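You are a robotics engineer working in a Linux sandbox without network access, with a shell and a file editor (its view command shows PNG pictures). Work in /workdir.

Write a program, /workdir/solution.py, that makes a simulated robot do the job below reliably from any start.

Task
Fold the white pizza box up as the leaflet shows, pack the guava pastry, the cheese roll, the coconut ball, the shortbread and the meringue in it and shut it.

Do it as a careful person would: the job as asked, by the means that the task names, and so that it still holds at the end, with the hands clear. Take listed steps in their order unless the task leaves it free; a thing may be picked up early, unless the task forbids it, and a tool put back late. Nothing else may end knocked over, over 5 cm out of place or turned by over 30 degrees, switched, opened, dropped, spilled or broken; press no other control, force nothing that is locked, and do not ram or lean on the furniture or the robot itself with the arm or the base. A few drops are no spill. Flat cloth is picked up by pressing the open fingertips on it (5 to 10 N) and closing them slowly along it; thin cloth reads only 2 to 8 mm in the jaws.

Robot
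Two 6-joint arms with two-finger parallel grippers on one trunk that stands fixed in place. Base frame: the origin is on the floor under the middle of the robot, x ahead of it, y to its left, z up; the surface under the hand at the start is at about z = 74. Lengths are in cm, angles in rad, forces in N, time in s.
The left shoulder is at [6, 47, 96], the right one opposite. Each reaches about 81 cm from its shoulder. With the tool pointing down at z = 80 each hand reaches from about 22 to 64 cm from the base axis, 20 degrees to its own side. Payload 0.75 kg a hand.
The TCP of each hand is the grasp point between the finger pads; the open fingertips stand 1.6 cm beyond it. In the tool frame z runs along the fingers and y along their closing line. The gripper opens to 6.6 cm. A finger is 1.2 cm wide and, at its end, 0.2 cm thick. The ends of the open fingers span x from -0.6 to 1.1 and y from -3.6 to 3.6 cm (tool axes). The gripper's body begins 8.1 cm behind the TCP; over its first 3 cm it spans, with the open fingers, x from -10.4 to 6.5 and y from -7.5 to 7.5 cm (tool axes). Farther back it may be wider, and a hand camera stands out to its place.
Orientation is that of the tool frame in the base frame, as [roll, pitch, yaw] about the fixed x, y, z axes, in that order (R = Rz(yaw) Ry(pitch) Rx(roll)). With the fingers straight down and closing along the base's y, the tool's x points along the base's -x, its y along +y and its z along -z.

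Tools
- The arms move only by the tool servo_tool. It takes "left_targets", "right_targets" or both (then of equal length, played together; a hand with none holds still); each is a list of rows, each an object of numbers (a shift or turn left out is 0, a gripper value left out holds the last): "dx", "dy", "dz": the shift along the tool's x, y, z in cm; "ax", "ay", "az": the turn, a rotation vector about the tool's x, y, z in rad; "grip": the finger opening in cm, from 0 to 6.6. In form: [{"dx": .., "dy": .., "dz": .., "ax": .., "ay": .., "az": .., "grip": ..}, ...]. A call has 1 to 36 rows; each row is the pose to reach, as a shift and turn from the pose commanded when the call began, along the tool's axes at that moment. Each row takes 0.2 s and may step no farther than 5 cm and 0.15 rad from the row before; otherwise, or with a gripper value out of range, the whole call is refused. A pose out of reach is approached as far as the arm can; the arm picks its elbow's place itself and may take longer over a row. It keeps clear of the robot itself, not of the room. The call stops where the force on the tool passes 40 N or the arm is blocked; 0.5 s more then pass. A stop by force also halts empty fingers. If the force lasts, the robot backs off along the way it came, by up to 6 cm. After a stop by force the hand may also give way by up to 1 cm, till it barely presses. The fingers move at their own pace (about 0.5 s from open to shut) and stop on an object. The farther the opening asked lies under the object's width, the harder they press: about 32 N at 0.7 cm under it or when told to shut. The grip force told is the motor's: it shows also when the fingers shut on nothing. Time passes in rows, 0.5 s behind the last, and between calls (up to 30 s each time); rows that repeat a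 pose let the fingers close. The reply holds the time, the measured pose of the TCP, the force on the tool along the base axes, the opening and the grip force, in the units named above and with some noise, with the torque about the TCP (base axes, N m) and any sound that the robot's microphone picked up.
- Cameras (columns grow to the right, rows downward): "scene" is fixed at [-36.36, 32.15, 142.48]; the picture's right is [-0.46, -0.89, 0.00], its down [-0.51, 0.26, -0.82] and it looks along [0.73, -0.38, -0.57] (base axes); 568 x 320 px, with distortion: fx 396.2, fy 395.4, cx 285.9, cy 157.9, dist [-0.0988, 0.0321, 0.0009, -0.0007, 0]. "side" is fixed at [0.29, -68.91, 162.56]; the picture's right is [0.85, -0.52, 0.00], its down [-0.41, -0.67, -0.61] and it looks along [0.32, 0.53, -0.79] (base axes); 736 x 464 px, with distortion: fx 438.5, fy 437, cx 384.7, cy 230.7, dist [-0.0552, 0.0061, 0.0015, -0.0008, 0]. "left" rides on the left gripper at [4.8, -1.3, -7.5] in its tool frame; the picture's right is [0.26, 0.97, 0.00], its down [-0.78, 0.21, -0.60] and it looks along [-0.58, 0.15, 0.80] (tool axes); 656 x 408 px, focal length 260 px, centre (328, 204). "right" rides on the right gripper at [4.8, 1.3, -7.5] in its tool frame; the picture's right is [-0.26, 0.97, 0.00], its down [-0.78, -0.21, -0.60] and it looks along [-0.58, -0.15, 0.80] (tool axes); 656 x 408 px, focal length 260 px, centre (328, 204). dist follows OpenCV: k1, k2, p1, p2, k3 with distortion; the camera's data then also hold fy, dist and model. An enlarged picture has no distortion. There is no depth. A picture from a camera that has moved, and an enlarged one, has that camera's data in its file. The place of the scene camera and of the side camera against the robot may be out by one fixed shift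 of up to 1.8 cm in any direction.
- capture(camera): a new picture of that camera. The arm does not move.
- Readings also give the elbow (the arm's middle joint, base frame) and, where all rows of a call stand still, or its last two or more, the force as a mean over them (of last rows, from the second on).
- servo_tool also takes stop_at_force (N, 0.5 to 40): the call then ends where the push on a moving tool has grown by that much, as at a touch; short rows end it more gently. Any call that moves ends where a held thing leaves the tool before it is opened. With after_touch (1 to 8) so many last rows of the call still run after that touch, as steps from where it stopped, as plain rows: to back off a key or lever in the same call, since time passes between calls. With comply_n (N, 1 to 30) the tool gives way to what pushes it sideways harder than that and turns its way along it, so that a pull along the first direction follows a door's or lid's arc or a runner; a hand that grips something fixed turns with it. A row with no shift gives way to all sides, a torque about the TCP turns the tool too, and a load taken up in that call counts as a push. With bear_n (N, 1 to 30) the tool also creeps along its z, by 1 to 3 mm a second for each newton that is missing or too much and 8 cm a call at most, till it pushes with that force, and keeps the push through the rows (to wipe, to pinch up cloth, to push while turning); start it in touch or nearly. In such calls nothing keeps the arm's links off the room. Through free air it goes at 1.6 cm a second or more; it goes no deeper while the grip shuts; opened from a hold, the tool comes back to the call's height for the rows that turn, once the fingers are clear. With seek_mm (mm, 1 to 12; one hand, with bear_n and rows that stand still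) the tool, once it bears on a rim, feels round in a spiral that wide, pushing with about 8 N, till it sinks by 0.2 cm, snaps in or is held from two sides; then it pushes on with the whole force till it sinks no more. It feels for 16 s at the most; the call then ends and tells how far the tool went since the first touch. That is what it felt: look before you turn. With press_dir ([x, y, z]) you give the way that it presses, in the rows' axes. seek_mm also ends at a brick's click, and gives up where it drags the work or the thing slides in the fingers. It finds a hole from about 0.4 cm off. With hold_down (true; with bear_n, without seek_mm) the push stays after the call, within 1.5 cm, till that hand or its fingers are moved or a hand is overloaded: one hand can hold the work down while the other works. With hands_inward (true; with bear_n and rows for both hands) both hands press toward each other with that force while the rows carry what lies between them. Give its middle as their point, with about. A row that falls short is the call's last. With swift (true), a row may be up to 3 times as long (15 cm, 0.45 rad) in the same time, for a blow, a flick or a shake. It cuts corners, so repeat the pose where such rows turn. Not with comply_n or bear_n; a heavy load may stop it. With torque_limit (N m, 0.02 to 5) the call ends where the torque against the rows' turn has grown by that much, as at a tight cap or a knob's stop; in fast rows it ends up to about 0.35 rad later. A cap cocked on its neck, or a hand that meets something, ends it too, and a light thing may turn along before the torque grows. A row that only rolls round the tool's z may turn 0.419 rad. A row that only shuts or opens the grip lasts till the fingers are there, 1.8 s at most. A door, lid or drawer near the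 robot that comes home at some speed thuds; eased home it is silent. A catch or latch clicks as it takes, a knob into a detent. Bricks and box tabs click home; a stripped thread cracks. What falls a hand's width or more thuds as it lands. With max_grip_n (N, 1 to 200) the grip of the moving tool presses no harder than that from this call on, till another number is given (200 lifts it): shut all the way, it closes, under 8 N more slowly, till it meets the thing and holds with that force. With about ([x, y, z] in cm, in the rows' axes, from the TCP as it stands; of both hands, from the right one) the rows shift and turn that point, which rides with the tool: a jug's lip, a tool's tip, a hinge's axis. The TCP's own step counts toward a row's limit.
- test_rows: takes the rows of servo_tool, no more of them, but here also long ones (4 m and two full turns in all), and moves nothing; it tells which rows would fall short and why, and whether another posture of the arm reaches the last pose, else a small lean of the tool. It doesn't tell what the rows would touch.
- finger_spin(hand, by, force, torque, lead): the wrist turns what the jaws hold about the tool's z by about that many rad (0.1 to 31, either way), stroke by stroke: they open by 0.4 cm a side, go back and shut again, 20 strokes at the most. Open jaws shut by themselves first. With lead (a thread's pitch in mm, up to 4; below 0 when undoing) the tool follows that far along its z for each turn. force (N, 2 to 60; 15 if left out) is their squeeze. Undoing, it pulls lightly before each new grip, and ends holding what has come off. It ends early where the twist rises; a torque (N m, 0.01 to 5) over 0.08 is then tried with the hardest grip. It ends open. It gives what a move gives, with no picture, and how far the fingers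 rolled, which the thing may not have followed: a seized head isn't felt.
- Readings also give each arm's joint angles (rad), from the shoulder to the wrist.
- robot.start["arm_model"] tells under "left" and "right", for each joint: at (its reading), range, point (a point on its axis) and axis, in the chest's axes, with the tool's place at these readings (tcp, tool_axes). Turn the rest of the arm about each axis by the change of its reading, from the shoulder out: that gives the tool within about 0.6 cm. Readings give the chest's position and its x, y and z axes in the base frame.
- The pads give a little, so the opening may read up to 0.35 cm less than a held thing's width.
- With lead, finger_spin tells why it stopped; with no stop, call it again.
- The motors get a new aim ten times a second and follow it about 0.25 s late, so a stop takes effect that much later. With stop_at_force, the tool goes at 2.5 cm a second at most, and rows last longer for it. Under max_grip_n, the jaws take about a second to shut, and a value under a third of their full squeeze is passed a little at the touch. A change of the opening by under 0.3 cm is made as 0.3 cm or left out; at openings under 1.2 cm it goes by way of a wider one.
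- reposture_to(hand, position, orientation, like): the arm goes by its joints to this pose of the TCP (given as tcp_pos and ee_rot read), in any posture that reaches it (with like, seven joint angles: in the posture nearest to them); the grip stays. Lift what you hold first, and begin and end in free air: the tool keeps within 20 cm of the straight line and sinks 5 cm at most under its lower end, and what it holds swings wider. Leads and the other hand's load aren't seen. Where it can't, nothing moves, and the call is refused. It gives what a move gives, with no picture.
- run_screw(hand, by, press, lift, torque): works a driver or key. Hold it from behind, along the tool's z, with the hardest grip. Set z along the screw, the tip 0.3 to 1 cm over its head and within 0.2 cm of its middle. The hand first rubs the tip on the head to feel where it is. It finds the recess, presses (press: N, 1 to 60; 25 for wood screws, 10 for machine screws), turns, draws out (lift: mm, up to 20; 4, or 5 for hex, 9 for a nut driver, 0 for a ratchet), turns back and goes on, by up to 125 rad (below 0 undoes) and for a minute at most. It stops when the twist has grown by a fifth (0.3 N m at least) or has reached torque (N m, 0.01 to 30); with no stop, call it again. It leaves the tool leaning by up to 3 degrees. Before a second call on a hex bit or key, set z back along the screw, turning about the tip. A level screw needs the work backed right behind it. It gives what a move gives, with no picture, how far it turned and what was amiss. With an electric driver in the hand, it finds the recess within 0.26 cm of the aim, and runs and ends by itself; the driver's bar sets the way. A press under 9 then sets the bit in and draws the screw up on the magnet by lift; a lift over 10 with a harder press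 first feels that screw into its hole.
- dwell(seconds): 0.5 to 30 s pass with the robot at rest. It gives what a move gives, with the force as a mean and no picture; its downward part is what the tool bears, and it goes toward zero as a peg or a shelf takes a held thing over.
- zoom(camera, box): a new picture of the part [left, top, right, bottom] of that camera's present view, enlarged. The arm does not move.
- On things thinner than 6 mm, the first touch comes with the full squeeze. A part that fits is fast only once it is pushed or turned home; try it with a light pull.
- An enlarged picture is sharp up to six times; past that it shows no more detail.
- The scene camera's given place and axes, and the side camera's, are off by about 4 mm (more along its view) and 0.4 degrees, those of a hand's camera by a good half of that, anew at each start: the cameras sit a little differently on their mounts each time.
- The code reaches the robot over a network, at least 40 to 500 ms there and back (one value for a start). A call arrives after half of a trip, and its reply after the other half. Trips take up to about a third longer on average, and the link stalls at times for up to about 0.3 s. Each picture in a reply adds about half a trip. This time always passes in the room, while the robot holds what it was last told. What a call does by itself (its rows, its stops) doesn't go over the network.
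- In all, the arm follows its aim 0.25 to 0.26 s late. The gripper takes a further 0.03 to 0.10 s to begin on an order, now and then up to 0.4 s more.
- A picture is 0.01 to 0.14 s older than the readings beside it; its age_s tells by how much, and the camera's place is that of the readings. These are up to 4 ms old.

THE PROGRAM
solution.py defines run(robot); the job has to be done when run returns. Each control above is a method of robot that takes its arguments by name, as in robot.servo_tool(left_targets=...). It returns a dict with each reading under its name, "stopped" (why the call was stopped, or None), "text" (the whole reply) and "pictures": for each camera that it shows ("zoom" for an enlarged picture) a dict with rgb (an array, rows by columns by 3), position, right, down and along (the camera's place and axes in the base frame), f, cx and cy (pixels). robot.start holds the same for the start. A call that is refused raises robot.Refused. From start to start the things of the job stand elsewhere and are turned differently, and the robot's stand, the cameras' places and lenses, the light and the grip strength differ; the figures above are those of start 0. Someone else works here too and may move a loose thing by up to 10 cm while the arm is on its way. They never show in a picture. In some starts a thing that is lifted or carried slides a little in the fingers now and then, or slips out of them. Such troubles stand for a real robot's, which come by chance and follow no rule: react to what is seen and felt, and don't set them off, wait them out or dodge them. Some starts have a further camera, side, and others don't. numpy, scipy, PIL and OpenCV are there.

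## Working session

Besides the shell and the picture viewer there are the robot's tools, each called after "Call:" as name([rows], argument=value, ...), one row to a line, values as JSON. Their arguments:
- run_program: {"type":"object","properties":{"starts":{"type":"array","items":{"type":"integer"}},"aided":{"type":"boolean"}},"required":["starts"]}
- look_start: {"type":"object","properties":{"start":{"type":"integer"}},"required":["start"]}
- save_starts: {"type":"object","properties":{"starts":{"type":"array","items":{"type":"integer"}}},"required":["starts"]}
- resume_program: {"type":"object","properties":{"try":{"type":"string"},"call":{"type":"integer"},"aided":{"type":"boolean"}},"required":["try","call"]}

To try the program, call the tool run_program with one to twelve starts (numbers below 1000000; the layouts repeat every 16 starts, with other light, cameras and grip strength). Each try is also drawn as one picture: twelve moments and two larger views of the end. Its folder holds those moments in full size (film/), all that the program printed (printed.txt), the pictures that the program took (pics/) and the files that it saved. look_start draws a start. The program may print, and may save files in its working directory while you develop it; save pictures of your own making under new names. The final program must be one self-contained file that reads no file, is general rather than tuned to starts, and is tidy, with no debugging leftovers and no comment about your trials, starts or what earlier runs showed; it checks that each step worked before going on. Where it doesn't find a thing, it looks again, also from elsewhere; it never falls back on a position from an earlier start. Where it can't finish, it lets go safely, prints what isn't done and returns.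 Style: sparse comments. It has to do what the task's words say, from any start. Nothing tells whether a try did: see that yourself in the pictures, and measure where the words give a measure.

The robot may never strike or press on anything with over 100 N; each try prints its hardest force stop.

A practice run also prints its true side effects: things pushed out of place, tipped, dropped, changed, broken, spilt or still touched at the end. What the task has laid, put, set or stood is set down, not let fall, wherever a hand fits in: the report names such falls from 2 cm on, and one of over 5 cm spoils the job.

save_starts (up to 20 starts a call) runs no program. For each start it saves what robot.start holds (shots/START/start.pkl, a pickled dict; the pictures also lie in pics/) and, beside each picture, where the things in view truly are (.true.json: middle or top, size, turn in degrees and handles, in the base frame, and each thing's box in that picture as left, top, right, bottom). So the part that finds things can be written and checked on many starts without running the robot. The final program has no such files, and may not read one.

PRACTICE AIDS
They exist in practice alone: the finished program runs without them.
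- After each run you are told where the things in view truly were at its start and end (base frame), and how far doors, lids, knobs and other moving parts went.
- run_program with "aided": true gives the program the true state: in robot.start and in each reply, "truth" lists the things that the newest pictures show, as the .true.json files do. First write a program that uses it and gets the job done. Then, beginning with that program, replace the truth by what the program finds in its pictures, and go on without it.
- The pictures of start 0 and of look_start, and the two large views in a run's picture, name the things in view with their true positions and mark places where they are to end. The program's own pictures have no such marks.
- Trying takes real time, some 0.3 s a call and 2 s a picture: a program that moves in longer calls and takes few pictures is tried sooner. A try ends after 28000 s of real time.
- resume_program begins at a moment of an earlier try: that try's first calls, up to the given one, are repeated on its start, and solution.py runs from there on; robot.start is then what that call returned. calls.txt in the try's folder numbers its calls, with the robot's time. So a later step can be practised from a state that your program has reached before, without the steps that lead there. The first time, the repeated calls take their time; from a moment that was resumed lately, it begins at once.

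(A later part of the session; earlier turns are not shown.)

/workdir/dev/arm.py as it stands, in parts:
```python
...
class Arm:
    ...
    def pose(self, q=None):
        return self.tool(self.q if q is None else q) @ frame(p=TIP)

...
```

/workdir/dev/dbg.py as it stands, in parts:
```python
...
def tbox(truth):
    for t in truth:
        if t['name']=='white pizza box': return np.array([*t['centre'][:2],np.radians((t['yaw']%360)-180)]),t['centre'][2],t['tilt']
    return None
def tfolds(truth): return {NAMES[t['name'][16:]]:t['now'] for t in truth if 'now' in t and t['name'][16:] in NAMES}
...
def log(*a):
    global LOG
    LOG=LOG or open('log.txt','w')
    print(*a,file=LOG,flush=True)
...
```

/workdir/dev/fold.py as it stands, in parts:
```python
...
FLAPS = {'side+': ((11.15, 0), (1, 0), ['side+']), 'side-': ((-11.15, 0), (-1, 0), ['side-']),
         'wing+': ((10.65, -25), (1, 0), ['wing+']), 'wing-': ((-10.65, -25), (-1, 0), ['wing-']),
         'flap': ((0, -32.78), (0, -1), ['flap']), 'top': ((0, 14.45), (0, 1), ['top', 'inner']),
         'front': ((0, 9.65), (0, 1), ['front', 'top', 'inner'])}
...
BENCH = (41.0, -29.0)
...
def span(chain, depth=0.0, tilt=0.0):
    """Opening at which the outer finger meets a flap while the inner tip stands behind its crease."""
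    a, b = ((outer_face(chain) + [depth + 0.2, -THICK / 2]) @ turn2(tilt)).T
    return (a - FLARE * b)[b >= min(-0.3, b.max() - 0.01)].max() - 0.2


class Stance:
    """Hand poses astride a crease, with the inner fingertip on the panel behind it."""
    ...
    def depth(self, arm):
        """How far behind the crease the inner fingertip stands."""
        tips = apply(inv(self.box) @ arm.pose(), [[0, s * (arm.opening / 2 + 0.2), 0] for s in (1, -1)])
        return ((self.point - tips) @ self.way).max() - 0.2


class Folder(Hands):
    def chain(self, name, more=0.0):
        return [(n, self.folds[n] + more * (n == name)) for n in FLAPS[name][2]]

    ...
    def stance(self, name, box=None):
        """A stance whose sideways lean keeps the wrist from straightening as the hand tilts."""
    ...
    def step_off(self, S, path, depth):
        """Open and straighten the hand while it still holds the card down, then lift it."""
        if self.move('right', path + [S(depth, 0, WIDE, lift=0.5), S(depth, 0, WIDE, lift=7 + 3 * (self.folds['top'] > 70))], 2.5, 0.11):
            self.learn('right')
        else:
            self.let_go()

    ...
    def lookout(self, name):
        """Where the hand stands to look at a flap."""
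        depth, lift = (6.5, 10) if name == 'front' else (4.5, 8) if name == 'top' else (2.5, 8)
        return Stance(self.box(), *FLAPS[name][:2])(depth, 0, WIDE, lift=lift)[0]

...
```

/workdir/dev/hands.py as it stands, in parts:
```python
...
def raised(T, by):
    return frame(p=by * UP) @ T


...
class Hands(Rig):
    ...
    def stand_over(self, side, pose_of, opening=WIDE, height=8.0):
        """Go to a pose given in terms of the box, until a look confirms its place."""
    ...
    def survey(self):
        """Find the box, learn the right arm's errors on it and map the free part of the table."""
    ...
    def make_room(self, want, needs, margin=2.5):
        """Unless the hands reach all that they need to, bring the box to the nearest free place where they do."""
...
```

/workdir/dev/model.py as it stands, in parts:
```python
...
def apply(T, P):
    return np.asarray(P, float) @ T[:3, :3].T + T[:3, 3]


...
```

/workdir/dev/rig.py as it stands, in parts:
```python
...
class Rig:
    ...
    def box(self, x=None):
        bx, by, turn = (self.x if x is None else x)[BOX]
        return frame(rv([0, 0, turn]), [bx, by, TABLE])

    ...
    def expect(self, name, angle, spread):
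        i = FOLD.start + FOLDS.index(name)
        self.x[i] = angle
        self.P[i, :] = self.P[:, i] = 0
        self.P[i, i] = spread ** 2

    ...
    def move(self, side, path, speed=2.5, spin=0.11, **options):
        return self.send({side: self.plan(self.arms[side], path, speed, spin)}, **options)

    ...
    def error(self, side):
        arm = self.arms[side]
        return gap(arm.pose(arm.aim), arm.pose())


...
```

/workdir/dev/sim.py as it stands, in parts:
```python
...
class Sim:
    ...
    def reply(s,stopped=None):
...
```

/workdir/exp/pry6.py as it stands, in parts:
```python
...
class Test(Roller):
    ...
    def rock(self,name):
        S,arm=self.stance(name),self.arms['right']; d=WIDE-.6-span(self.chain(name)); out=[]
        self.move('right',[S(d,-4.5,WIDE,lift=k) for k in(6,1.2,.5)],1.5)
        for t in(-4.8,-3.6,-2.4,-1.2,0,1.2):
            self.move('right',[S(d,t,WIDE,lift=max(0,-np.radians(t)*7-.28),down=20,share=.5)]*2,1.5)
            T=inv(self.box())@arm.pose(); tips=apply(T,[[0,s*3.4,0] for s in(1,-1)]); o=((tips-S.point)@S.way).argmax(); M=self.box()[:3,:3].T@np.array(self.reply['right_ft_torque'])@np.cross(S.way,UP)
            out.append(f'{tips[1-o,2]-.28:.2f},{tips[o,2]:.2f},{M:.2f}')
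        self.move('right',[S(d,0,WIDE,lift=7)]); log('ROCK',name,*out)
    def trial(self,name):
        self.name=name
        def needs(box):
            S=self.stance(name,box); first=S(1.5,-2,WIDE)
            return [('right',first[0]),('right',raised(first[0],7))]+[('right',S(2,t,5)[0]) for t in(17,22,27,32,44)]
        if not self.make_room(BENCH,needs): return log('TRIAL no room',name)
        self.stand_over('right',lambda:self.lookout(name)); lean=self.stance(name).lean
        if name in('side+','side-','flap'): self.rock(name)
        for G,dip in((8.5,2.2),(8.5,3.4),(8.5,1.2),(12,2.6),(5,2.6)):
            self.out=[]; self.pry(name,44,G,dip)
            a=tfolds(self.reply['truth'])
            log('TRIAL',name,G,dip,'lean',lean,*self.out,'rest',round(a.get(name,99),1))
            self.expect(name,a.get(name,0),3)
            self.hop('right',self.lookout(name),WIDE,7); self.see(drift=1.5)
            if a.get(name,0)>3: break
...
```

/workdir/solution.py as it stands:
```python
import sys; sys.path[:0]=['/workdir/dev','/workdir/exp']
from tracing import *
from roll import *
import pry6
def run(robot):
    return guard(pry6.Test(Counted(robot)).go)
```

Call:
run_program(starts=[8,5,21,3], aided=true)

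```text
start 8: the program ran to its end; ended at 230 s after 107 calls; force stops 2, the hardest at 42 N; side effects: none; picture: runs/042_start8/film.png
truly, at the start (base frame, cm): white pizza box middle [43.4, -13.2, 74.1], turned -178.0 degrees; guava pastry middle [43.5, 31.8, 75.4], turned 164.0 degrees; white pizza box inside top [43.4, -13.4, 74.3], turned -178.0 degrees; cheese roll middle [35.3, 33.9, 75.5], turned 164.0 degrees; coconut ball middle [40.5, 23.6, 75.8], turned 159.0 degrees; shortbread middle [31.5, 23.7, 75.3], turned 159.0 degrees; meringue middle [37.4, 15.5, 75.9], turned 161.0 degrees; white pizza box right front ear middle [29.4, -1.5, 74.1], turned to -0.0 degrees (shut 90.0, open 0.0); white pizza box front wall middle [43.0, -1.1, 74.1], turned to -0.0 degrees (shut 90.0, open 0.0); white pizza box right side middle [29.9, -13.7, 74.1], turned to 0.0 degrees (shut 90.0, open 0.0); white pizza box wall top middle [42.9, 1.6, 74.1], turned to -0.0 degrees (shut 90.0, open 0.0); white pizza box inner wall middle [42.8, 4.3, 74.1], turned to 0.0 degrees (shut 90.0, open 0.0); white pizza box right back ear middle [30.3, -25.7, 74.1], turned to 0.0 degrees (shut 90.0, open 0.0); white pizza box back wall middle [43.9, -25.3, 74.1], turned to -0.0 degrees (shut 90.0, open 0.0); white pizza box left front ear middle [56.5, -0.5, 74.1], turned to -0.0 degrees (shut 90.0, open 0.0); white pizza box left side middle [57.0, -12.7, 74.1], turned to 0.0 degrees (shut 90.0, open 0.0)
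truly, at the end (base frame, cm): white pizza box middle [42.6, -26.4, 74.1], turned -177.0 degrees; guava pastry middle [43.5, 31.8, 75.4], turned 164.0 degrees; white pizza box inside top [42.6, -26.6, 74.3], turned -177.0 degrees; cheese roll middle [35.3, 33.9, 75.5], turned 164.0 degrees; coconut ball middle [40.5, 23.6, 75.8], turned 159.0 degrees; shortbread middle [31.5, 23.7, 75.3], turned 159.0 degrees; meringue middle [37.4, 15.5, 75.9], turned 161.0 degrees; white pizza box right side middle [29.3, -27.0, 75.2], turned to 25.0 degrees (shut 90.0, open 0.0); white pizza box right front ear middle [28.8, -14.8, 75.2], turned to 0.1 degrees (shut 90.0, open 0.0); white pizza box right back ear middle [29.9, -39.0, 75.2], turned to 0.2 degrees (shut 90.0, open 0.0); white pizza box front wall middle [42.1, -14.3, 74.2], turned to 0.2 degrees (shut 90.0, open 0.0); white pizza box back wall middle [43.2, -38.5, 74.2], turned to 0.1 degrees (shut 90.0, open 0.0); white pizza box wall top middle [42.0, -11.6, 74.2], turned to 0.0 degrees (shut 90.0, open 0.0); white pizza box inner wall middle [41.8, -8.9, 74.2], turned to -0.0 degrees (shut 90.0, open 0.0); white pizza box right lid wing middle [31.5, -50.9, 75.2], turned to 33.1 degrees (shut 90.0, open 0.0); white pizza box left side middle [56.2, -25.8, 74.4], turned to 5.6 degrees (shut 90.0, open 0.0)
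truly, parts that move: white pizza box right front ear turns from 90 (shut) to 0 (open) degrees: -0 at the start, -0 to 0.1 on the way, 0.1 at the end; white pizza box front wall turns from 90 (shut) to 0 (open) degrees: -0 at the start, -0 to 0.2 on the way, 0.2 at the end; white pizza box right side turns from 90 (shut) to 0 (open) degrees: 0 at the start, 0 to 59.6 on the way, 25 at the end; white pizza box wall top turns from 90 (shut) to 0 (open) degrees: -0 at the start, -0 to -0 on the way, 0 at the end; white pizza box inner wall turns from 90 (shut) to 0 (open) degrees: 0 at the start, 0 to 0 on the way, -0 at the end; white pizza box right back ear turns from 90 (shut) to 0 (open) degrees: 0 at the start, 0 to 0.2 on the way, 0.2 at the end; white pizza box back wall turns from 90 (shut) to 0 (open) degrees: -0 at the start, -0.2 to 0.1 on the way, 0.1 at the end; white pizza box left front ear turns from 90 (shut) to 0 (open) degrees: -0 at the start, -0 to -0 on the way, 0 at the end

start 5: the program ran to its end; ended at 281 s after 129 calls; force stops 7, the hardest at 44 N; side effects: none; picture: runs/042_start5/film.png
truly, at the start (base frame, cm): white pizza box middle [37.7, -28.2, 74.1], turned -170.0 degrees; guava pastry middle [42.3, 21.3, 75.4], turned -165.0 degrees; white pizza box inside top [37.7, -28.4, 74.3], turned -170.0 degrees; cheese roll middle [34.2, 18.8, 75.5], turned -165.0 degrees; coconut ball middle [43.9, 12.7, 75.8], turned -170.0 degrees; shortbread middle [36.2, 8.2, 75.3], turned -170.0 degrees; meringue middle [45.5, 4.2, 75.9], turned -168.0 degrees; white pizza box front wall middle [35.7, -16.3, 74.1], turned to -0.0 degrees (shut 90.0, open 0.0); white pizza box wall top middle [35.2, -13.6,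 74.1], turned to -0.0 degrees (shut 90.0, open 0.0); white pizza box inner wall middle [34.8, -11.0, 74.1], turned to 0.0 degrees (shut 90.0, open 0.0); white pizza box left front ear middle [49.0, -13.9, 74.1], turned to -0.0 degrees (shut 90.0, open 0.0); white pizza box left side middle [51.1, -26.0, 74.1], turned to 0.0 degrees (shut 90.0, open 0.0); white pizza box right front ear middle [22.3, -18.4, 74.1], turned to -0.0 degrees (shut 90.0, open 0.0); white pizza box right side middle [24.3, -30.5, 74.1], turned to 0.0 degrees (shut 90.0, open 0.0); baking sheet middle [39.8, 11.9, 74.4], turned -169.0 degrees; white pizza box back wall middle [39.7, -40.1, 74.1], turned to -0.0 degrees (shut 90.0, open 0.0)
truly, at the end (base frame, cm): white pizza box middle [40.5, -28.6, 74.1], turned -172.0 degrees; guava pastry middle [42.3, 21.3, 75.4], turned -165.0 degrees; white pizza box inside top [40.5, -28.8, 74.3], turned -172.0 degrees; cheese roll middle [34.2, 18.8, 75.5], turned -165.0 degrees; coconut ball middle [43.9, 12.7, 75.8], turned -170.0 degrees; shortbread middle [36.2, 8.2, 75.3], turned -170.0 degrees; meringue middle [45.5, 4.2, 75.9], turned -168.0 degrees; white pizza box right side middle [27.3, -30.5, 75.2], turned to 24.7 degrees (shut 90.0, open 0.0); white pizza box right front ear middle [25.6, -18.4, 75.2], turned to 0.1 degrees (shut 90.0, open 0.0); white pizza box right back ear middle [29.0, -42.4, 75.2], turned to 0.2 degrees (shut 90.0, open 0.0); white pizza box front wall middle [38.8, -16.7, 74.2], turned to 0.2 degrees (shut 90.0, open 0.0); white pizza box back wall middle [42.2, -40.6, 74.2], turned to 0.1 degrees (shut 90.0, open 0.0); white pizza box wall top middle [38.4, -14.0, 74.2], turned to -0.0 degrees (shut 90.0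, open 0.0); white pizza box inner wall middle [38.0, -11.3, 74.2], turned to -0.0 degrees (shut 90.0, open 0.0); white pizza box right lid wing middle [31.4, -54.1, 74.2], turned to 0.2 degrees (shut 90.0, open 0.0); white pizza box left side middle [53.9, -26.7, 74.3], turned to 4.7 degrees (shut 90.0, open 0.0)
truly, parts that move: white pizza box front wall turns from 90 (shut) to 0 (open) degrees: -0 at the start, -0 to 0.2 on the way, 0.2 at the end; white pizza box wall top turns from 90 (shut) to 0 (open) degrees: -0 at the start, -0 to -0 on the way, -0 at the end; white pizza box inner wall turns from 90 (shut) to 0 (open) degrees: 0 at the start, 0 to 0 on the way, -0 at the end; white pizza box left front ear turns from 90 (shut) to 0 (open) degrees: -0 at the start, -0 to 0.1 on the way, 0.1 at the end; white pizza box left side turns from 90 (shut) to 0 (open) degrees: 0 at the start, 0 to 4.7 on the way, 4.7 at the end; white pizza box right front ear turns from 90 (shut) to 0 (open) degrees: -0 at the start, -0 to 0.1 on the way, 0.1 at the end; white pizza box right side turns from 90 (shut) to 0 (open) degrees: 0 at the start, 0 to 40.7 on the way, 24.7 at the end; white pizza box back wall turns from 90 (shut) to 0 (open) degrees: -0 at the start, -0.1 to 0.1 on the way, 0.1 at the end

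start 21: the program ran to its end; ended at 168 s after 83 calls; force stops 0; side effects: none; picture: runs/042_start21/film.png
truly, at the start (base frame, cm): white pizza box middle [37.7, -28.2, 74.1], turned -170.0 degrees; guava pastry middle [42.3, 21.3, 75.4], turned -165.0 degrees; white pizza box inside top [37.7, -28.4, 74.3], turned -170.0 degrees; cheese roll middle [34.2, 18.9, 75.5], turned -165.0 degrees; coconut ball middle [43.9, 12.7, 75.8], turned -170.0 degrees; shortbread middle [36.2, 8.2, 75.3], turned -170.0 degrees; meringue middle [45.5, 4.2, 75.9], turned -168.0 degrees; baking sheet middle [39.8, 12.0, 74.4], turned -169.0 degrees; white pizza box front wall middle [35.7, -16.3, 74.1], turned to -0.0 degrees (shut 90.0, open 0.0); white pizza box wall top middle [35.2, -13.6, 74.1], turned to -0.0 degrees (shut 90.0, open 0.0); white pizza box left side middle [51.1, -26.0, 74.1], turned to 0.0 degrees (shut 90.0, open 0.0); white pizza box inner wall middle [34.8, -11.0, 74.1], turned to 0.0 degrees (shut 90.0, open 0.0); white pizza box left front ear middle [49.0, -13.9, 74.1], turned to -0.0 degrees (shut 90.0, open 0.0); white pizza box right side middle [24.3, -30.5, 74.1], turned to 0.0 degrees (shut 90.0, open 0.0); white pizza box back wall middle [39.7, -40.1, 74.1], turned to -0.0 degrees (shut 90.0, open 0.0); white pizza box right front ear middle [22.3, -18.4, 74.1], turned to -0.0 degrees (shut 90.0, open 0.0)
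truly, at the end (base frame, cm): white pizza box middle [40.2, -27.7, 74.1], turned -171.0 degrees; guava pastry middle [42.3, 21.3, 75.4], turned -165.0 degrees; white pizza box inside top [40.2, -27.9, 74.3], turned -171.0 degrees; cheese roll middle [34.2, 18.9, 75.5], turned -165.0 degrees; coconut ball middle [43.9, 12.7, 75.8], turned -170.0 degrees; shortbread middle [36.2, 8.2, 75.3], turned -170.0 degrees; meringue middle [45.5, 4.2, 75.9], turned -168.0 degrees; white pizza box right side middle [27.0, -29.7, 75.2], turned to 25.8 degrees (shut 90.0, open 0.0); white pizza box right front ear middle [25.2, -17.6, 75.2], turned to 0.2 degrees (shut 90.0, open 0.0); white pizza box right back ear middle [28.9, -41.6, 75.2], turned to 0.2 degrees (shut 90.0, open 0.0); white pizza box front wall middle [38.4, -15.7, 74.2], turned to 0.3 degrees (shut 90.0, open 0.0); white pizza box back wall middle [42.0, -39.6, 74.1], turned to 0.0 degrees (shut 90.0, open 0.0); white pizza box wall top middle [37.9, -13.0, 74.2], turned to -0.0 degrees (shut 90.0, open 0.0); white pizza box inner wall middle [37.5, -10.4, 74.2], turned to -0.0 degrees (shut 90.0, open 0.0); baking sheet middle [39.8, 12.0, 74.4], turned -169.0 degrees; white pizza box right lid wing middle [31.7, -53.2, 75.2], turned to 32.4 degrees (shut 90.0, open 0.0)
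truly, parts that move: white pizza box front wall turns from 90 (shut) to 0 (open) degrees: -0 at the start, -0 to 0.3 on the way, 0.3 at the end; white pizza box wall top turns from 90 (shut) to 0 (open) degrees: -0 at the start, -0 to -0 on the way, -0 at the end; white pizza box left side turns from 90 (shut) to 0 (open) degrees: 0 at the start, 0 to 57.8 on the way, 21.6 at the end; white pizza box inner wall turns from 90 (shut) to 0 (open) degrees: 0 at the start, 0 to 0 on the way, -0 at the end; white pizza box left front ear turns from 90 (shut) to 0 (open) degrees: -0 at the start, -0 to 0.2 on the way, 0.2 at the end; white pizza box right side turns from 90 (shut) to 0 (open) degrees: 0 at the start, 0 to 57.7 on the way, 25.8 at the end; white pizza box back wall turns from 90 (shut) to 0 (open) degrees: -0 at the start, -0.1 to 0.1 on the way, 0 at the end; white pizza box right front ear turns from 90 (shut) to 0 (open) degrees: -0 at the start, -0 to 0.2 on the way, 0.2 at the end

start 3: the program ran to its end; ended at 200 s after 92 calls; force stops 3, the hardest at 40 N; side effects: none; picture: runs/042_start3/film.png
truly, at the start (base frame, cm): white pizza box middle [34.3, -25.3, 74.1], turned -166.0 degrees; guava pastry middle [36.3, 13.4, 75.4], turned -40.0 degrees; white pizza box inside top [34.3, -25.4, 74.3], turned -166.0 degrees; cheese roll middle [42.9, 8.1, 75.5], turned -40.0 degrees; coconut ball middle [42.4, 19.6, 75.8], turned -45.0 degrees; shortbread middle [50.5, 15.9, 75.3], turned -45.0 degrees; meringue middle [48.5, 25.8, 75.9], turned -43.0 degrees; white pizza box front wall middle [31.4, -13.5, 74.1], turned to -0.0 degrees (shut 90.0, open 0.0); white pizza box left front ear middle [44.5, -10.1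, 74.1], turned to -0.0 degrees (shut 90.0, open 0.0); white pizza box wall top middle [30.7, -10.9, 74.1], turned to -0.0 degrees (shut 90.0, open 0.0); white pizza box left side middle [47.4, -22.0, 74.1], turned to 0.0 degrees (shut 90.0, open 0.0); white pizza box inner wall middle [30.1, -8.3, 74.1], turned to 0.0 degrees (shut 90.0, open 0.0); baking sheet middle [45.4, 16.7, 74.4], turned -44.0 degrees; white pizza box back wall middle [37.1, -37.0, 74.1], turned to -0.0 degrees (shut 90.0, open 0.0); white pizza box right front ear middle [18.2, -16.6, 74.1], turned to -0.0 degrees (shut 90.0, open 0.0); white pizza box left back ear middle [50.3, -33.7, 74.1], turned to 0.0 degrees (shut 90.0, open 0.0)
truly, at the end (base frame, cm): white pizza box middle [33.5, -20.5, 74.2], turned -166.0 degrees; guava pastry middle [36.3, 13.4, 75.4], turned -40.0 degrees; white pizza box inside top [33.5, -20.7, 74.3], turned -166.0 degrees; cheese roll middle [42.9, 8.1, 75.5], turned -40.0 degrees; coconut ball middle [42.4, 19.6, 75.8], turned -45.0 degrees; shortbread middle [50.5, 15.9, 75.3], turned -45.0 degrees; meringue middle [48.5, 25.8, 75.9], turned -43.0 degrees; white pizza box right lid wing middle [27.1, -46.8, 74.2], turned to 1.2 degrees (shut 90.0, open 0.0); white pizza box lid middle [39.2, -43.5, 74.1], turned to 0.0 degrees (shut 90.0, open 0.0); white pizza box right back ear middle [23.3, -35.5, 74.2], turned to 0.2 degrees (shut 90.0, open 0.0); white pizza box lid flap middle [41.9, -54.2, 74.4], turned to 6.1 degrees (shut 90.0, open 0.0); white pizza box back wall middle [36.4, -32.3, 74.2], turned to -0.0 degrees (shut 90.0, open 0.0); white pizza box left lid wing middle [51.5, -40.7, 74.3], turned to 3.2 degrees (shut 90.0, open 0.0); white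 pizza box right side middle [20.3, -23.8, 74.2], turned to 0.2 degrees (shut 90.0, open 0.0); baking sheet middle [45.4, 16.7, 74.4], turned -44.0 degrees; white pizza box left back ear middle [49.5, -28.9, 74.4], turned to 0.2 degrees (shut 90.0, open 0.0)
truly, parts that move: white pizza box front wall turns from 90 (shut) to 0 (open) degrees: -0 at the start, -0 to 0.2 on the way, 0.1 at the end; white pizza box left front ear turns from 90 (shut) to 0 (open) degrees: -0 at the start, -0 to 0.2 on the way, 0.2 at the end; white pizza box wall top turns from 90 (shut) to 0 (open) degrees: -0 at the start, -0 to -0 on the way, -0 at the end; white pizza box left side turns from 90 (shut) to 0 (open) degrees: 0 at the start, 0 to 4.8 on the way, 4.8 at the end; white pizza box inner wall turns from 90 (shut) to 0 (open) degrees: 0 at the start, 0 to 0 on the way, -0 at the end; white pizza box back wall turns from 90 (shut) to 0 (open) degrees: -0 at the start, -0.1 to 0.1 on the way, -0 at the end; white pizza box right front ear turns from 90 (shut) to 0 (open) degrees: -0 at the start, -0 to 0.1 on the way, 0.1 at the end; white pizza box left back ear turns from 90 (shut) to 0 (open) degrees: 0 at the start, 0 to 0.3 on the way, 0.2 at the end
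```

```bash
cd /workdir; for s in 8 5 21 3; do echo == $s; grep "TRIAL\|ROCK" runs/042_start$s/log.txt | sed 's/TRIAL //' | cut -c1-150; done; grep -h -A3 "Error\|Unfinished" runs/042_*/log.txt | head
```

```text
== 8
ROCK side+ 0.28,-0.01,0.57 0.20,0.04,0.40 0.05,0.03,0.39 0.02,0.15,-0.86 0.04,0.27,-0.79 0.04,0.44,-0.72
side+ 8.5 2.2 lean -15 [w5.69 f1] [w2.74 f6] rest 5.5
wing+ right hand: [ 52.3 -53.2  75.4]
ROCK flap 0.63,0.22,0.87 0.47,0.18,0.70 0.39,0.25,0.59 0.25,0.23,0.60 0.16,0.27,0.55 0.02,0.26,-0.09
flap 8.5 2.2 lean 0 [w5.12 f-0] [w2.29 f0] rest 0.2
flap 8.5 3.4 lean 0 [w5.07 f0] [w4.38 f58] rest 21.3
wing- 8.5 2.2 lean 0 [w6.03 f0!] rest 0.3
wing- 8.5 3.4 lean 0 [w6.59 f0!] rest 0.3
wing- 8.5 1.2 lean 0 [w5.75 f1] [w2.86 f2] rest 2.4
wing- 12 2.6 lean 0 [w5.79 f2] [w4.55 f69] rest 33.1
ROCK side- 0.06,-0.18,1.23 -0.10,-0.18,0.77 -0.15,-0.13,-0.91 -0.15,0.05,-0.75 -0.15,0.16,-0.78 -0.13,0.35,-0.78
side- 8.5 2.2 lean 0 [w6.09 f1] [w5.37 f60] rest 25.0
== 5
ROCK side+ 0.15,-0.17,0.84 0.05,-0.13,0.50 -0.10,-0.15,0.44 -0.13,-0.02,-0.63 -0.13,0.09,-0.59 -0.14,0.23,-0.70
side+ 8.5 2.2 lean -15 [w5.87 f0] [w2.93 f5] rest 4.6
wing+ right hand: [ 51.6 -52.3  75.9]
ROCK flap 0.03,-0.28,0.79 -0.06,-0.25,0.48 -0.19,-0.25,0.04 -0.19,-0.13,-0.56 -0.19,0.00,-0.54 -0.19,0.11,-0.56
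flap 8.5 2.2 lean 0 [w5.99 f0] [w2.96 f6] rest 5.5
wing- 8.5 2.2 lean 0 [w5.91 f0] [w3.27 f0] rest 0.2
wing- 8.5 3.4 lean 0 [w5.60 f0!] rest 0.2
wing- 8.5 1.2 lean 0 [w3.88 f0] rest 0.3
wing- 12 2.6 lean 0 [w5.83 f0] [w3.19 f0] rest 0.2
wing- 5 2.6 lean 0 [w6.12 f0] [w3.25 f0] rest 0.2
ROCK side- 0.38,0.01,0.00 0.03,-0.03,0.96 0.02,-0.02,0.05 -0.01,0.17,-0.19 -0.00,0.33,-0.29 -0.02,0.45,-1.26
side- 8.5 2.2 lean 0 [w6.57 f0!] rest 0.2
side- 8.5 3.4 lean 0 [w6.59 f0] rest 0.2
side- 8.5 1.2 lean 0 [w6.17 f0] [w6.57 f0!] rest 0.5
side- 12 2.6 lean 0 [w6.12 f0] [w4.52 f41] rest 24.7
== 21
ROCK side+ 0.12,-0.19,0.63 0.01,-0.17,0.43 -0.08,-0.16,0.44 -0.14,-0.07,-0.69 -0.14,0.07,-0.60 -0.16,0.21,-0.61
side+ 8.5 2.2 lean -15 [w6.00 f1] [w5.28 f58] rest 21.5
wing+ right hand: [ 50.9 -52.8  75.8]
ROCK flap 0.06,-0.26,0.64 -0.04,-0.24,0.41 -0.21,-0.28,0.36 -0.21,-0.15,-0.56 -0.21,-0.03,-0.56 -0.22,0.10,-0.54
flap 8.5 2.2 lean 0 [w6.08 f1] [w4.88 f71] rest 33.5
wing- 8.5 2.2 lean 0 [w5.96 f0] [w4.80 f69] rest 32.4
ROCK side- 0.23,-0.01,0.99 0.09,-0.01,0.63 -0.00,0.00,-0.73 -0.01,0.14,-0.74 -0.02,0.28,-0.91 -0.00,0.44,-0.93
side- 8.5 2.2 lean 0 [w5.96 f0] [w5.28 f58] rest 25.8
== 3
ROCK side+ 0.12,-0.20,0.63 -0.01,-0.18,0.46 -0.12,-0.18,0.43 -0.14,-0.08,-0.66 -0.14,0.06,-0.73 -0.16,0.18,-0.67
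side+ 8.5 2.2 lean -15 [w5.97 f1] [w3.10 f5] rest 4.8
wing+ 8.5 2.2 lean -15 [w6.02 f0] [w3.16 f3] rest 3.1
ROCK flap 0.05,-0.29,0.77 -0.05,-0.26,0.49 -0.16,-0.23,0.40 -0.20,-0.19,-0.48 -0.21,-0.01,-0.57 -0.19,0.11,-0.50
flap 8.5 2.2 lean 0 [w6.13 f1] [w3.29 f6] rest 6.1
wing- 8.5 2.2 lean 0 [w5.91 f1] [w3.19 f0] rest 0.1
wing- 8.5 3.4 lean 0 [w5.64 f0!] rest 0.5
wing- 8.5 1.2 lean 0 [w5.56 f0] [w2.75 f1] rest 1.3
wing- 12 2.6 lean 0 [w5.72 f3!] rest 1.2
wing- 5 2.6 lean 0 [w5.72 f2!] rest 1.2
no room side-
```

```bash
cd /workdir; cat > exp/pry7.py <<'E'
from roll import *
from dbg import log,tfolds,tbox
class Test(Roller):
    def trial(self,name,G=8.5,dip=2.2,D=27,I=10,pics=()):
        arm=self.arms['right']
        def needs(box):
            S=self.stance(name,box); first=S(1.5,-2,WIDE)
            return [('right',first[0]),('right',raised(first[0],7))]+[('right',S(2,t,5)[0]) for t in(17,22)]
        if not self.make_room(BENCH,needs): return log('TRIAL no room',name)
        self.stand_over('right',lambda:self.lookout(name))
        S=Stance(self.box(),*FLAPS[name][:2]); reach=span(self.chain(name)); b0=tbox(self.reply['truth'])
        log('TRIAL',name,G,dip,D,I,'q',arm.q.round(2),'band',np.degrees(arm.band).round(2))
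        def rec(tag):
            T=inv(self.box())@arm.pose(); tips=apply(T,[[0,s*arm.opening/2,0] for s in(1,-1)]); u=(tips-S.point)@S.way; o=u.argmax(); th=tfolds(self.reply["truth"]).get(name,99); b=tbox(self.reply['truth'])
            m=(b[0][:2]-b0[0][:2])@(self.box()[:3,:3]@S.way)[:2] if b and b0 else 9; R=self.box()[:3,:3].T; F=R@arm.force; M=R@np.array(self.reply['right_ft_torque'])
            side=np.cross(S.way,UP); e=R@self.error('right')[3:]
            log(f' {tag:5} in{u[1-o]-m:.2f},{tips[1-o,2]:.2f} out{u[o]-m:.2f},{tips[o,2]:.2f} s{(tips[o]-S.point)@side:.2f} slip{tips[o,2]-reach*np.sin(np.radians(th)):.2f} w{arm.opening:.2f}/{self.reply["right_grip_force"]:.0f} m{m:.1f} F{F@S.way:.0f},{F@side:.0f},{F[2]:.0f} M{M@side:.2f} e{np.degrees(e@side):.1f},{np.degrees(e@S.way):.1f},{np.degrees(e[2]):.1f} f{th:.1f}'+('!' if self.reply['stopped'] else ''))
        d,tilt,share=WIDE-0.45-reach,-dip,0.5
        self.move('right',[S(d,tilt,WIDE,lift=k) for k in(6,1.2,.15)]+[S(d,tilt,WIDE,down=18,share=share)],1.5); rec('press')
        w=reach+d
        self.move('right',[S(d,tilt,w-.5,down=18,inward=3,share=share)]*3,max_grip_n=200); rec('hard')
        d,w=S.depth(arm),arm.opening
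        self.move('right',[S(d,tilt,w,down=20,inward=5,share=share,grip=w-1.9)]*3,max_grip_n=G); rec('soft')
        w,d=arm.opening,S.depth(arm)
        for t in(0,2,4,6,8,10,12,14,16,18,20):
            ok=self.move('right',[S(d,t,w-(t-tilt)*(t+tilt)/2600,down=D,inward=I,grip=max(0,w-1.9))],1.0,0.12); rec(str(t))
            if t in pics: self.robot.zoom(camera='right',box=[60,60,600,400])
            if arm.opening<w-1.2 or not ok: break
        d=S.depth(arm)
        self.step_off(S,[S(d,t*.6,min(WIDE,arm.opening+1),down=14),S(d,0,WIDE,down=14)],d)
        a=tfolds(self.reply['truth']); log(' rest',a.get(name,99))
        self.expect(name,a.get(name,0),3); self.hop('right',self.lookout(name),WIDE,7); self.see(drift=1.5)
    def go(self):
        self.survey()
        for n in('flap','wing-'): self.trial(n,pics=(0,8))
E
sed -i 's/pry6/pry7/g' solution.py; python -c "import solution"
```

```text
(no output)
```

Call:
run_program(starts=[5,21], aided=true)

```text
start 5: the program ran to its end; ended at 85 s after 49 calls; force stops 0; side effects: none; picture: runs/043_start5/film.png
truly, at the start (base frame, cm): white pizza box middle [37.7, -28.2, 74.1], turned -170.0 degrees; guava pastry middle [42.3, 21.3, 75.4], turned -165.0 degrees; white pizza box inside top [37.7, -28.4, 74.3], turned -170.0 degrees; cheese roll middle [34.2, 18.8, 75.5], turned -165.0 degrees; coconut ball middle [43.9, 12.7, 75.8], turned -170.0 degrees; shortbread middle [36.2, 8.2, 75.3], turned -170.0 degrees; meringue middle [45.5, 4.2, 75.9], turned -168.0 degrees; white pizza box front wall middle [35.7, -16.3, 74.1], turned to -0.0 degrees (shut 90.0, open 0.0); white pizza box wall top middle [35.2, -13.6, 74.1], turned to -0.0 degrees (shut 90.0, open 0.0);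 white pizza box inner wall middle [34.8, -11.0, 74.1], turned to 0.0 degrees (shut 90.0, open 0.0); white pizza box left front ear middle [49.0, -13.9, 74.1], turned to -0.0 degrees (shut 90.0, open 0.0); white pizza box left side middle [51.1, -26.0, 74.1], turned to 0.0 degrees (shut 90.0, open 0.0); white pizza box right front ear middle [22.3, -18.4, 74.1], turned to -0.0 degrees (shut 90.0, open 0.0); white pizza box right side middle [24.3, -30.5, 74.1], turned to 0.0 degrees (shut 90.0, open 0.0); baking sheet middle [39.8, 11.9, 74.4], turned -169.0 degrees; white pizza box back wall middle [39.7, -40.1, 74.1], turned to -0.0 degrees (shut 90.0, open 0.0)
truly, at the end (base frame, cm): white pizza box middle [38.4, -26.8, 74.2], turned -171.0 degrees; guava pastry middle [42.3, 21.3, 75.4], turned -165.0 degrees; white pizza box inside top [38.5, -27.0, 74.3], turned -171.0 degrees; cheese roll middle [34.2, 18.8, 75.5], turned -165.0 degrees; coconut ball middle [43.9, 12.7, 75.8], turned -170.0 degrees; shortbread middle [36.2, 8.2, 75.3], turned -170.0 degrees; meringue middle [45.5, 4.2, 75.9], turned -168.0 degrees; white pizza box right lid wing middle [29.6, -52.4, 74.2], turned to 0.3 degrees (shut 90.0, open 0.0); white pizza box lid middle [42.0, -50.2, 74.1], turned to 0.1 degrees (shut 90.0, open 0.0); white pizza box right back ear middle [26.9, -40.8, 74.2], turned to 0.0 degrees (shut 90.0, open 0.0); white pizza box lid flap middle [43.7, -61.1, 74.6], turned to 12.7 degrees (shut 90.0, open 0.0); white pizza box back wall middle [40.3, -38.8, 74.2], turned to -0.2 degrees (shut 90.0, open 0.0); white pizza box left lid wing middle [54.5, -48.6, 74.2], turned to 0.5 degrees (shut 90.0, open 0.0); white pizza box right side middle [25.0, -28.9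, 74.2], turned to 0.1 degrees (shut 90.0, open 0.0); white pizza box left back ear middle [53.6, -36.6, 74.2], turned to 0.1 degrees (shut 90.0, open 0.0); baking sheet middle [39.8, 11.9, 74.4], turned -169.0 degrees
truly, parts that move: white pizza box front wall turns from 90 (shut) to 0 (open) degrees: -0 at the start, -0 to -0 on the way, -0 at the end; white pizza box wall top turns from 90 (shut) to 0 (open) degrees: -0 at the start, -0 to -0 on the way, -0 at the end; white pizza box inner wall turns from 90 (shut) to 0 (open) degrees: 0 at the start, 0 to 0 on the way, 0 at the end; white pizza box left front ear turns from 90 (shut) to 0 (open) degrees: -0 at the start, -0 to -0 on the way, -0 at the end; white pizza box left side turns from 90 (shut) to 0 (open) degrees: 0 at the start, 0 to 0 on the way, 0 at the end; white pizza box right front ear turns from 90 (shut) to 0 (open) degrees: -0 at the start, -0 to -0 on the way, -0 at the end; white pizza box right side turns from 90 (shut) to 0 (open) degrees: 0 at the start, 0 to 0.1 on the way, 0.1 at the end; white pizza box back wall turns from 90 (shut) to 0 (open) degrees: -0 at the start, -0.3 to -0 on the way, -0.2 at the end

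start 21: the program ran to its end; ended at 76 s after 49 calls; force stops 0; side effects: none; picture: runs/043_start21/film.png
truly, at the start (base frame, cm): white pizza box middle [37.7, -28.2, 74.1], turned -170.0 degrees; guava pastry middle [42.3, 21.3, 75.4], turned -165.0 degrees; white pizza box inside top [37.7, -28.4, 74.3], turned -170.0 degrees; cheese roll middle [34.2, 18.9, 75.5], turned -165.0 degrees; coconut ball middle [43.9, 12.7, 75.8], turned -170.0 degrees; shortbread middle [36.2, 8.2, 75.3], turned -170.0 degrees; meringue middle [45.5, 4.2, 75.9], turned -168.0 degrees; baking sheet middle [39.8, 12.0, 74.4], turned -169.0 degrees; white pizza box front wall middle [35.7, -16.3, 74.1], turned to -0.0 degrees (shut 90.0, open 0.0); white pizza box wall top middle [35.2, -13.6, 74.1], turned to -0.0 degrees (shut 90.0, open 0.0); white pizza box left side middle [51.1, -26.0, 74.1], turned to 0.0 degrees (shut 90.0, open 0.0); white pizza box inner wall middle [34.8, -11.0, 74.1], turned to 0.0 degrees (shut 90.0, open 0.0); white pizza box left front ear middle [49.0, -13.9, 74.1], turned to -0.0 degrees (shut 90.0, open 0.0); white pizza box right side middle [24.3, -30.5, 74.1], turned to 0.0 degrees (shut 90.0, open 0.0); white pizza box back wall middle [39.7, -40.1, 74.1], turned to -0.0 degrees (shut 90.0, open 0.0); white pizza box right front ear middle [22.3, -18.4, 74.1], turned to -0.0 degrees (shut 90.0, open 0.0)
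truly, at the end (base frame, cm): white pizza box middle [37.6, -25.3, 74.2], turned -170.0 degrees; guava pastry middle [42.3, 21.3, 75.4], turned -165.0 degrees; white pizza box inside top [37.7, -25.5, 74.3], turned -170.0 degrees; cheese roll middle [34.2, 18.9, 75.5], turned -165.0 degrees; coconut ball middle [43.9, 12.7, 75.8], turned -170.0 degrees; shortbread middle [36.2, 8.2, 75.3], turned -170.0 degrees; meringue middle [45.5, 4.2, 75.9], turned -168.0 degrees; white pizza box right lid wing middle [29.5, -51.1, 74.6], turned to 12.4 degrees (shut 90.0, open 0.0); white pizza box lid middle [41.8, -48.6, 74.1], turned to 0.1 degrees (shut 90.0, open 0.0); white pizza box right back ear middle [26.4, -39.5, 74.2], turned to 0.1 degrees (shut 90.0, open 0.0); white pizza box lid flap middle [43.7, -59.5, 74.2], turned to 0.7 degrees (shut 90.0, open 0.0); white pizza box back wall middle [39.7, -37.2, 74.2], turned to -0.1 degrees (shut 90.0, open 0.0); baking sheet middle [39.8, 12.0, 74.4], turned -169.0 degrees; white pizza box left lid wing middle [54.2, -46.7, 74.2], turned to 0.2 degrees (shut 90.0, open 0.0); white pizza box right side middle [24.3, -27.7, 74.2], turned to 0.0 degrees (shut 90.0, open 0.0); white pizza box left back ear middle [53.1, -34.8, 74.2], turned to -0.0 degrees (shut 90.0, open 0.0)
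truly, parts that move: white pizza box front wall turns from 90 (shut) to 0 (open) degrees: -0 at the start, -0 to -0 on the way, -0 at the end; white pizza box wall top turns from 90 (shut) to 0 (open) degrees: -0 at the start, -0 to -0 on the way, -0 at the end; white pizza box left side turns from 90 (shut) to 0 (open) degrees: 0 at the start, 0 to 0 on the way, 0 at the end; white pizza box inner wall turns from 90 (shut) to 0 (open) degrees: 0 at the start, 0 to 0 on the way, 0 at the end; white pizza box left front ear turns from 90 (shut) to 0 (open) degrees: -0 at the start, -0 to -0 on the way, -0 at the end; white pizza box right side turns from 90 (shut) to 0 (open) degrees: 0 at the start, 0 to 0 on the way, 0 at the end; white pizza box back wall turns from 90 (shut) to 0 (open) degrees: -0 at the start, -0.1 to -0 on the way, -0.1 at the end; white pizza box right front ear turns from 90 (shut) to 0 (open) degrees: -0 at the start, -0 to -0 on the way, -0 at the end
```

```bash
cd /workdir; for s in 5 21; do echo == $s; grep -v "^   ok\|^begin\|^end" runs/043_start$s/log.txt | cut -c1-150; done; ls runs/043_start5/pics | grep zoom
```

```text
== 5
TRIAL flap 8.5 2.2 27 10 q [-0.38  0.37  1.86  0.07  0.92 -0.48] band [0.26 0.45 0.46 0.12 0.17 0.29]
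 press in-2.29,0.04 out4.27,-0.28 s0.01 slip-0.28 w6.57/0 m0.0 F-1,0,23 M0.39 e-0.5,-0.2,0.4 f0.0
 hard  in-2.06,0.05 out4.00,-0.23 s0.11 slip-0.29 w6.06/13 m-0.2 F7,-1,15 M-0.19 e-0.4,-0.1,-0.1 f0.9
 soft  in-1.97,0.04 out4.08,-0.23 s0.11 slip-0.29 w6.06/10 m-0.3 F10,-2,22 M-0.51 e-0.4,-0.1,-0.1 f0.8
 0     in-1.97,0.03 out4.07,-0.04 s0.10 slip-0.31 w6.04/11 m-0.3 F15,-0,34 M-1.03 e-0.6,-0.4,-0.1 f3.8
 2     in-2.02,0.04 out4.01,0.16 s0.03 slip-0.31 w6.04/10 m-0.7 F14,-4,23 M-0.77 e-0.9,-0.2,-0.0 f6.5
 4     in-1.93,0.06 out4.08,0.34 s0.02 slip-0.31 w6.02/9 m-0.8 F13,-3,24 M-0.81 e-1.3,-0.1,-0.0 f9.0
 6     in-1.95,0.08 out4.03,0.61 s0.01 slip-0.29 w6.00/8 m-0.8 F14,-4,23 M-0.78 e-1.0,-0.1,-0.0 f12.5
 8     in-1.96,0.08 out3.99,0.78 s0.03 slip-0.30 w5.99/8 m-0.8 F14,-2,24 M-0.81 e-1.3,-0.1,-0.0 f15.0
 10    in-2.04,0.09 out3.86,1.04 s-0.01 slip-0.31 w5.97/7 m-0.8 F12,-3,23 M-0.54 e-0.8,-0.3,-0.1 f18.9
 12    in-1.93,0.10 out3.89,1.22 s0.02 slip-0.30 w5.93/10 m-0.9 F12,-1,23 M-0.48 e-1.1,-0.2,-0.1 f21.6
 14    in-1.96,0.11 out3.78,1.44 s-0.01 slip-0.30 w5.89/8 m-0.9 F12,-3,24 M-0.66 e-1.0,-0.2,-0.1 f24.8
 16    in-1.95,0.14 out3.71,1.64 s-0.03 slip-0.28 w5.85/7 m-0.9 F12,-3,23 M-0.57 e-1.2,-0.2,-0.1 f27.6
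 18    in-1.99,0.11 out3.57,1.80 s0.00 slip-0.33 w5.81/6 m-0.9 F12,-4,24 M-0.52 e-1.1,-0.2,-0.1 f30.9
 20    in-2.01,0.12 out3.43,2.00 s-0.01 slip-0.31 w5.76/9 m-0.9 F10,-1,26 M-0.53 e-1.0,-0.3,-0.3 f33.9
 rest 12.7
TRIAL wing- 8.5 2.2 27 10 q [-0.26 -0.05  2.44  0.06  0.74 -1.92] band [0.34 0.56 0.51 0.06 0.18 0.23]
 press in-2.08,0.15 out4.48,-0.10 s0.44 slip-0.13 w6.57/0 m0.0 F-1,-0,23 M-0.45 e0.0,-0.6,0.7 f0.4
 hard  in-1.99,0.16 out4.10,0.02 s0.43 slip-0.10 w6.10/13 m0.0 F15,-0,27 M-0.64 e0.9,-0.9,0.5 f1.7
 soft  in-1.99,0.17 out4.11,-0.04 s0.47 slip-0.09 w6.10/10 m-0.1 F3,-0,13 M-0.27 e0.2,-0.8,0.5 f0.7
 0     in-2.03,0.17 out4.07,0.16 s0.45 slip-0.11 w6.10/10 m-0.1 F16,1,25 M-0.78 e-0.0,-0.8,0.5 f3.8
 2     in-1.94,0.14 out4.12,0.38 s0.46 slip-0.13 w6.06/9 m-0.2 F14,2,25 M-0.88 e0.2,-0.9,0.5 f7.2
 4     in-1.97,0.15 out4.07,0.59 s0.43 slip-0.12 w6.06/8 m-0.3 F13,3,23 M-0.84 e0.2,-0.5,0.4 f10.1
 6     in-1.90,0.15 out4.11,0.81 s0.42 slip-0.12 w6.04/8 m-0.4 F13,2,21 M-0.86 e0.2,-0.3,0.5 f13.2
 8     in-1.90,0.14 out4.06,0.99 s0.43 slip-0.08 w6.02/8 m-0.4 F12,-0,19 M-0.83 e0.1,-0.5,0.4 f15.2
 10    in-1.87,0.20 out2.40,0.88 s0.39 slip0.86 w4.33/0 m-0.3 F3,0,9 M-0.29 e-0.9,-0.1,0.9 f0.3
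 rest 0.3
== 21
TRIAL flap 8.5 2.2 27 10 q [-0.39  0.37  1.85  0.08  0.94 -0.49] band [0.12 0.48 0.45 0.06 0.06 0.1 ]
 press in-2.51,0.25 out4.05,-0.06 s-0.03 slip-0.04 w6.56/0 m0.0 F-3,4,24 M0.76 e-0.5,0.1,0.4 f-0.3
 hard  in-1.72,0.20 out4.03,-0.01 s-0.02 slip0.01 w5.76/2 m-0.1 F8,-3,15 M0.59 e0.2,0.3,0.1 f-0.2
 soft  in-0.62,0.15 out4.05,-0.03 s-0.02 slip-0.01 w4.68/4 m-0.6 F6,3,23 M0.70 e0.1,0.3,0.4 f-0.2
 0     in-0.02,0.03 out4.06,0.01 s-0.02 slip-0.01 w4.08/8 m-0.8 F17,-4,32 M-0.55 e-0.3,0.2,0.0 f0.2
 2     in-0.10,0.05 out3.98,0.11 s-0.05 slip0.01 w4.08/8 m-1.5 F12,-5,22 M-0.40 e-1.1,0.1,-0.0 f1.4
 4     in-0.05,0.02 out4.02,0.24 s-0.00 slip-0.03 w4.08/8 m-1.6 F13,-5,21 M-0.45 e-0.9,0.1,-0.0 f3.8
 6     in-0.06,0.07 out4.00,0.42 s-0.04 slip0.01 w4.08/8 m-1.6 F13,-4,23 M-0.47 e-1.0,0.2,-0.1 f5.7
 8     in-0.08,0.08 out3.97,0.55 s0.01 slip0.01 w4.08/8 m-1.7 F12,-4,21 M-0.43 e-1.3,0.0,-0.3 f7.5
 10    in-0.08,0.10 out2.69,0.52 s-0.09 slip0.47 w2.80/0 m-1.7 F8,-3,22 M-0.20 e-1.3,-0.1,0.1 f0.7
 rest 0.7
TRIAL wing- 8.5 2.2 27 10 q [-0.21 -0.06  2.46  0.06  0.73 -1.88] band [0.16 0.54 0.42 0.06 0.1  0.06]
 press in-1.94,0.18 out4.62,-0.03 s0.48 slip-0.05 w6.56/0 m0.0 F3,0,19 M-0.51 e0.3,-0.7,0.3 f0.2
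 hard  in-1.86,0.18 out4.10,0.04 s0.43 slip-0.05 w5.96/9 m0.0 F15,2,25 M-0.72 e0.9,-0.8,0.3 f1.3
 soft  in-1.90,0.21 out4.02,0.03 s0.43 slip-0.02 w5.92/9 m0.0 F-1,-1,6 M-0.08 e0.4,-0.7,0.3 f0.7
 0     in-1.95,0.18 out3.97,0.22 s0.42 slip-0.07 w5.92/8 m0.0 F13,0,19 M-0.66 e0.4,-0.5,0.3 f4.0
 2     in-1.86,0.17 out4.05,0.41 s0.43 slip-0.07 w5.92/8 m-0.1 F13,1,21 M-0.77 e0.4,-0.5,0.4 f6.9
 4     in-1.85,0.17 out4.01,0.62 s0.41 slip-0.09 w5.88/7 m-0.1 F14,2,21 M-0.80 e0.4,-0.5,0.4 f10.0
 6     in-1.90,0.18 out3.95,0.81 s0.37 slip-0.08 w5.88/8 m-0.2 F10,3,17 M-0.76 e0.2,-0.6,0.4 f12.6
 8     in-1.90,0.18 out3.88,0.99 s0.36 slip-0.08 w5.84/6 m-0.2 F12,1,17 M-0.73 e0.0,-0.4,0.5 f15.3
 10    in-1.94,0.19 out3.81,1.22 s0.36 slip-0.08 w5.84/6 m-0.2 F10,3,14 M-0.67 e0.1,-0.4,0.5 f18.5
 12    in-1.97,0.20 out3.70,1.41 s0.35 slip-0.08 w5.80/10 m-0.2 F9,3,16 M-0.48 e0.0,-0.3,0.6 f21.4
 14    in-1.95,0.20 out3.63,1.60 s0.34 slip-0.08 w5.76/8 m-0.2 F11,2,19 M-0.67 e0.1,-0.5,0.5 f24.4
 16    in-1.93,0.20 out3.56,1.78 s0.36 slip-0.09 w5.72/7 m-0.2 F12,2,19 M-0.65 e0.0,-0.4,0.5 f27.3
 18    in-1.94,0.20 out3.46,1.95 s0.35 slip-0.10 w5.68/6 m-0.2 F12,2,16 M-0.58 e-0.1,-0.5,0.4 f30.2
 20    in-1.96,0.21 out3.34,2.14 s0.34 slip-0.10 w5.64/9 m-0.2 F11,2,18 M-0.50 e-0.0,-0.4,0.5 f33.3
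 rest 12.4
025_zoom.json
025_zoom.png
031_zoom.json
031_zoom.png
051_zoom.json
051_zoom.png
057_zoom.json
057_zoom.png
```

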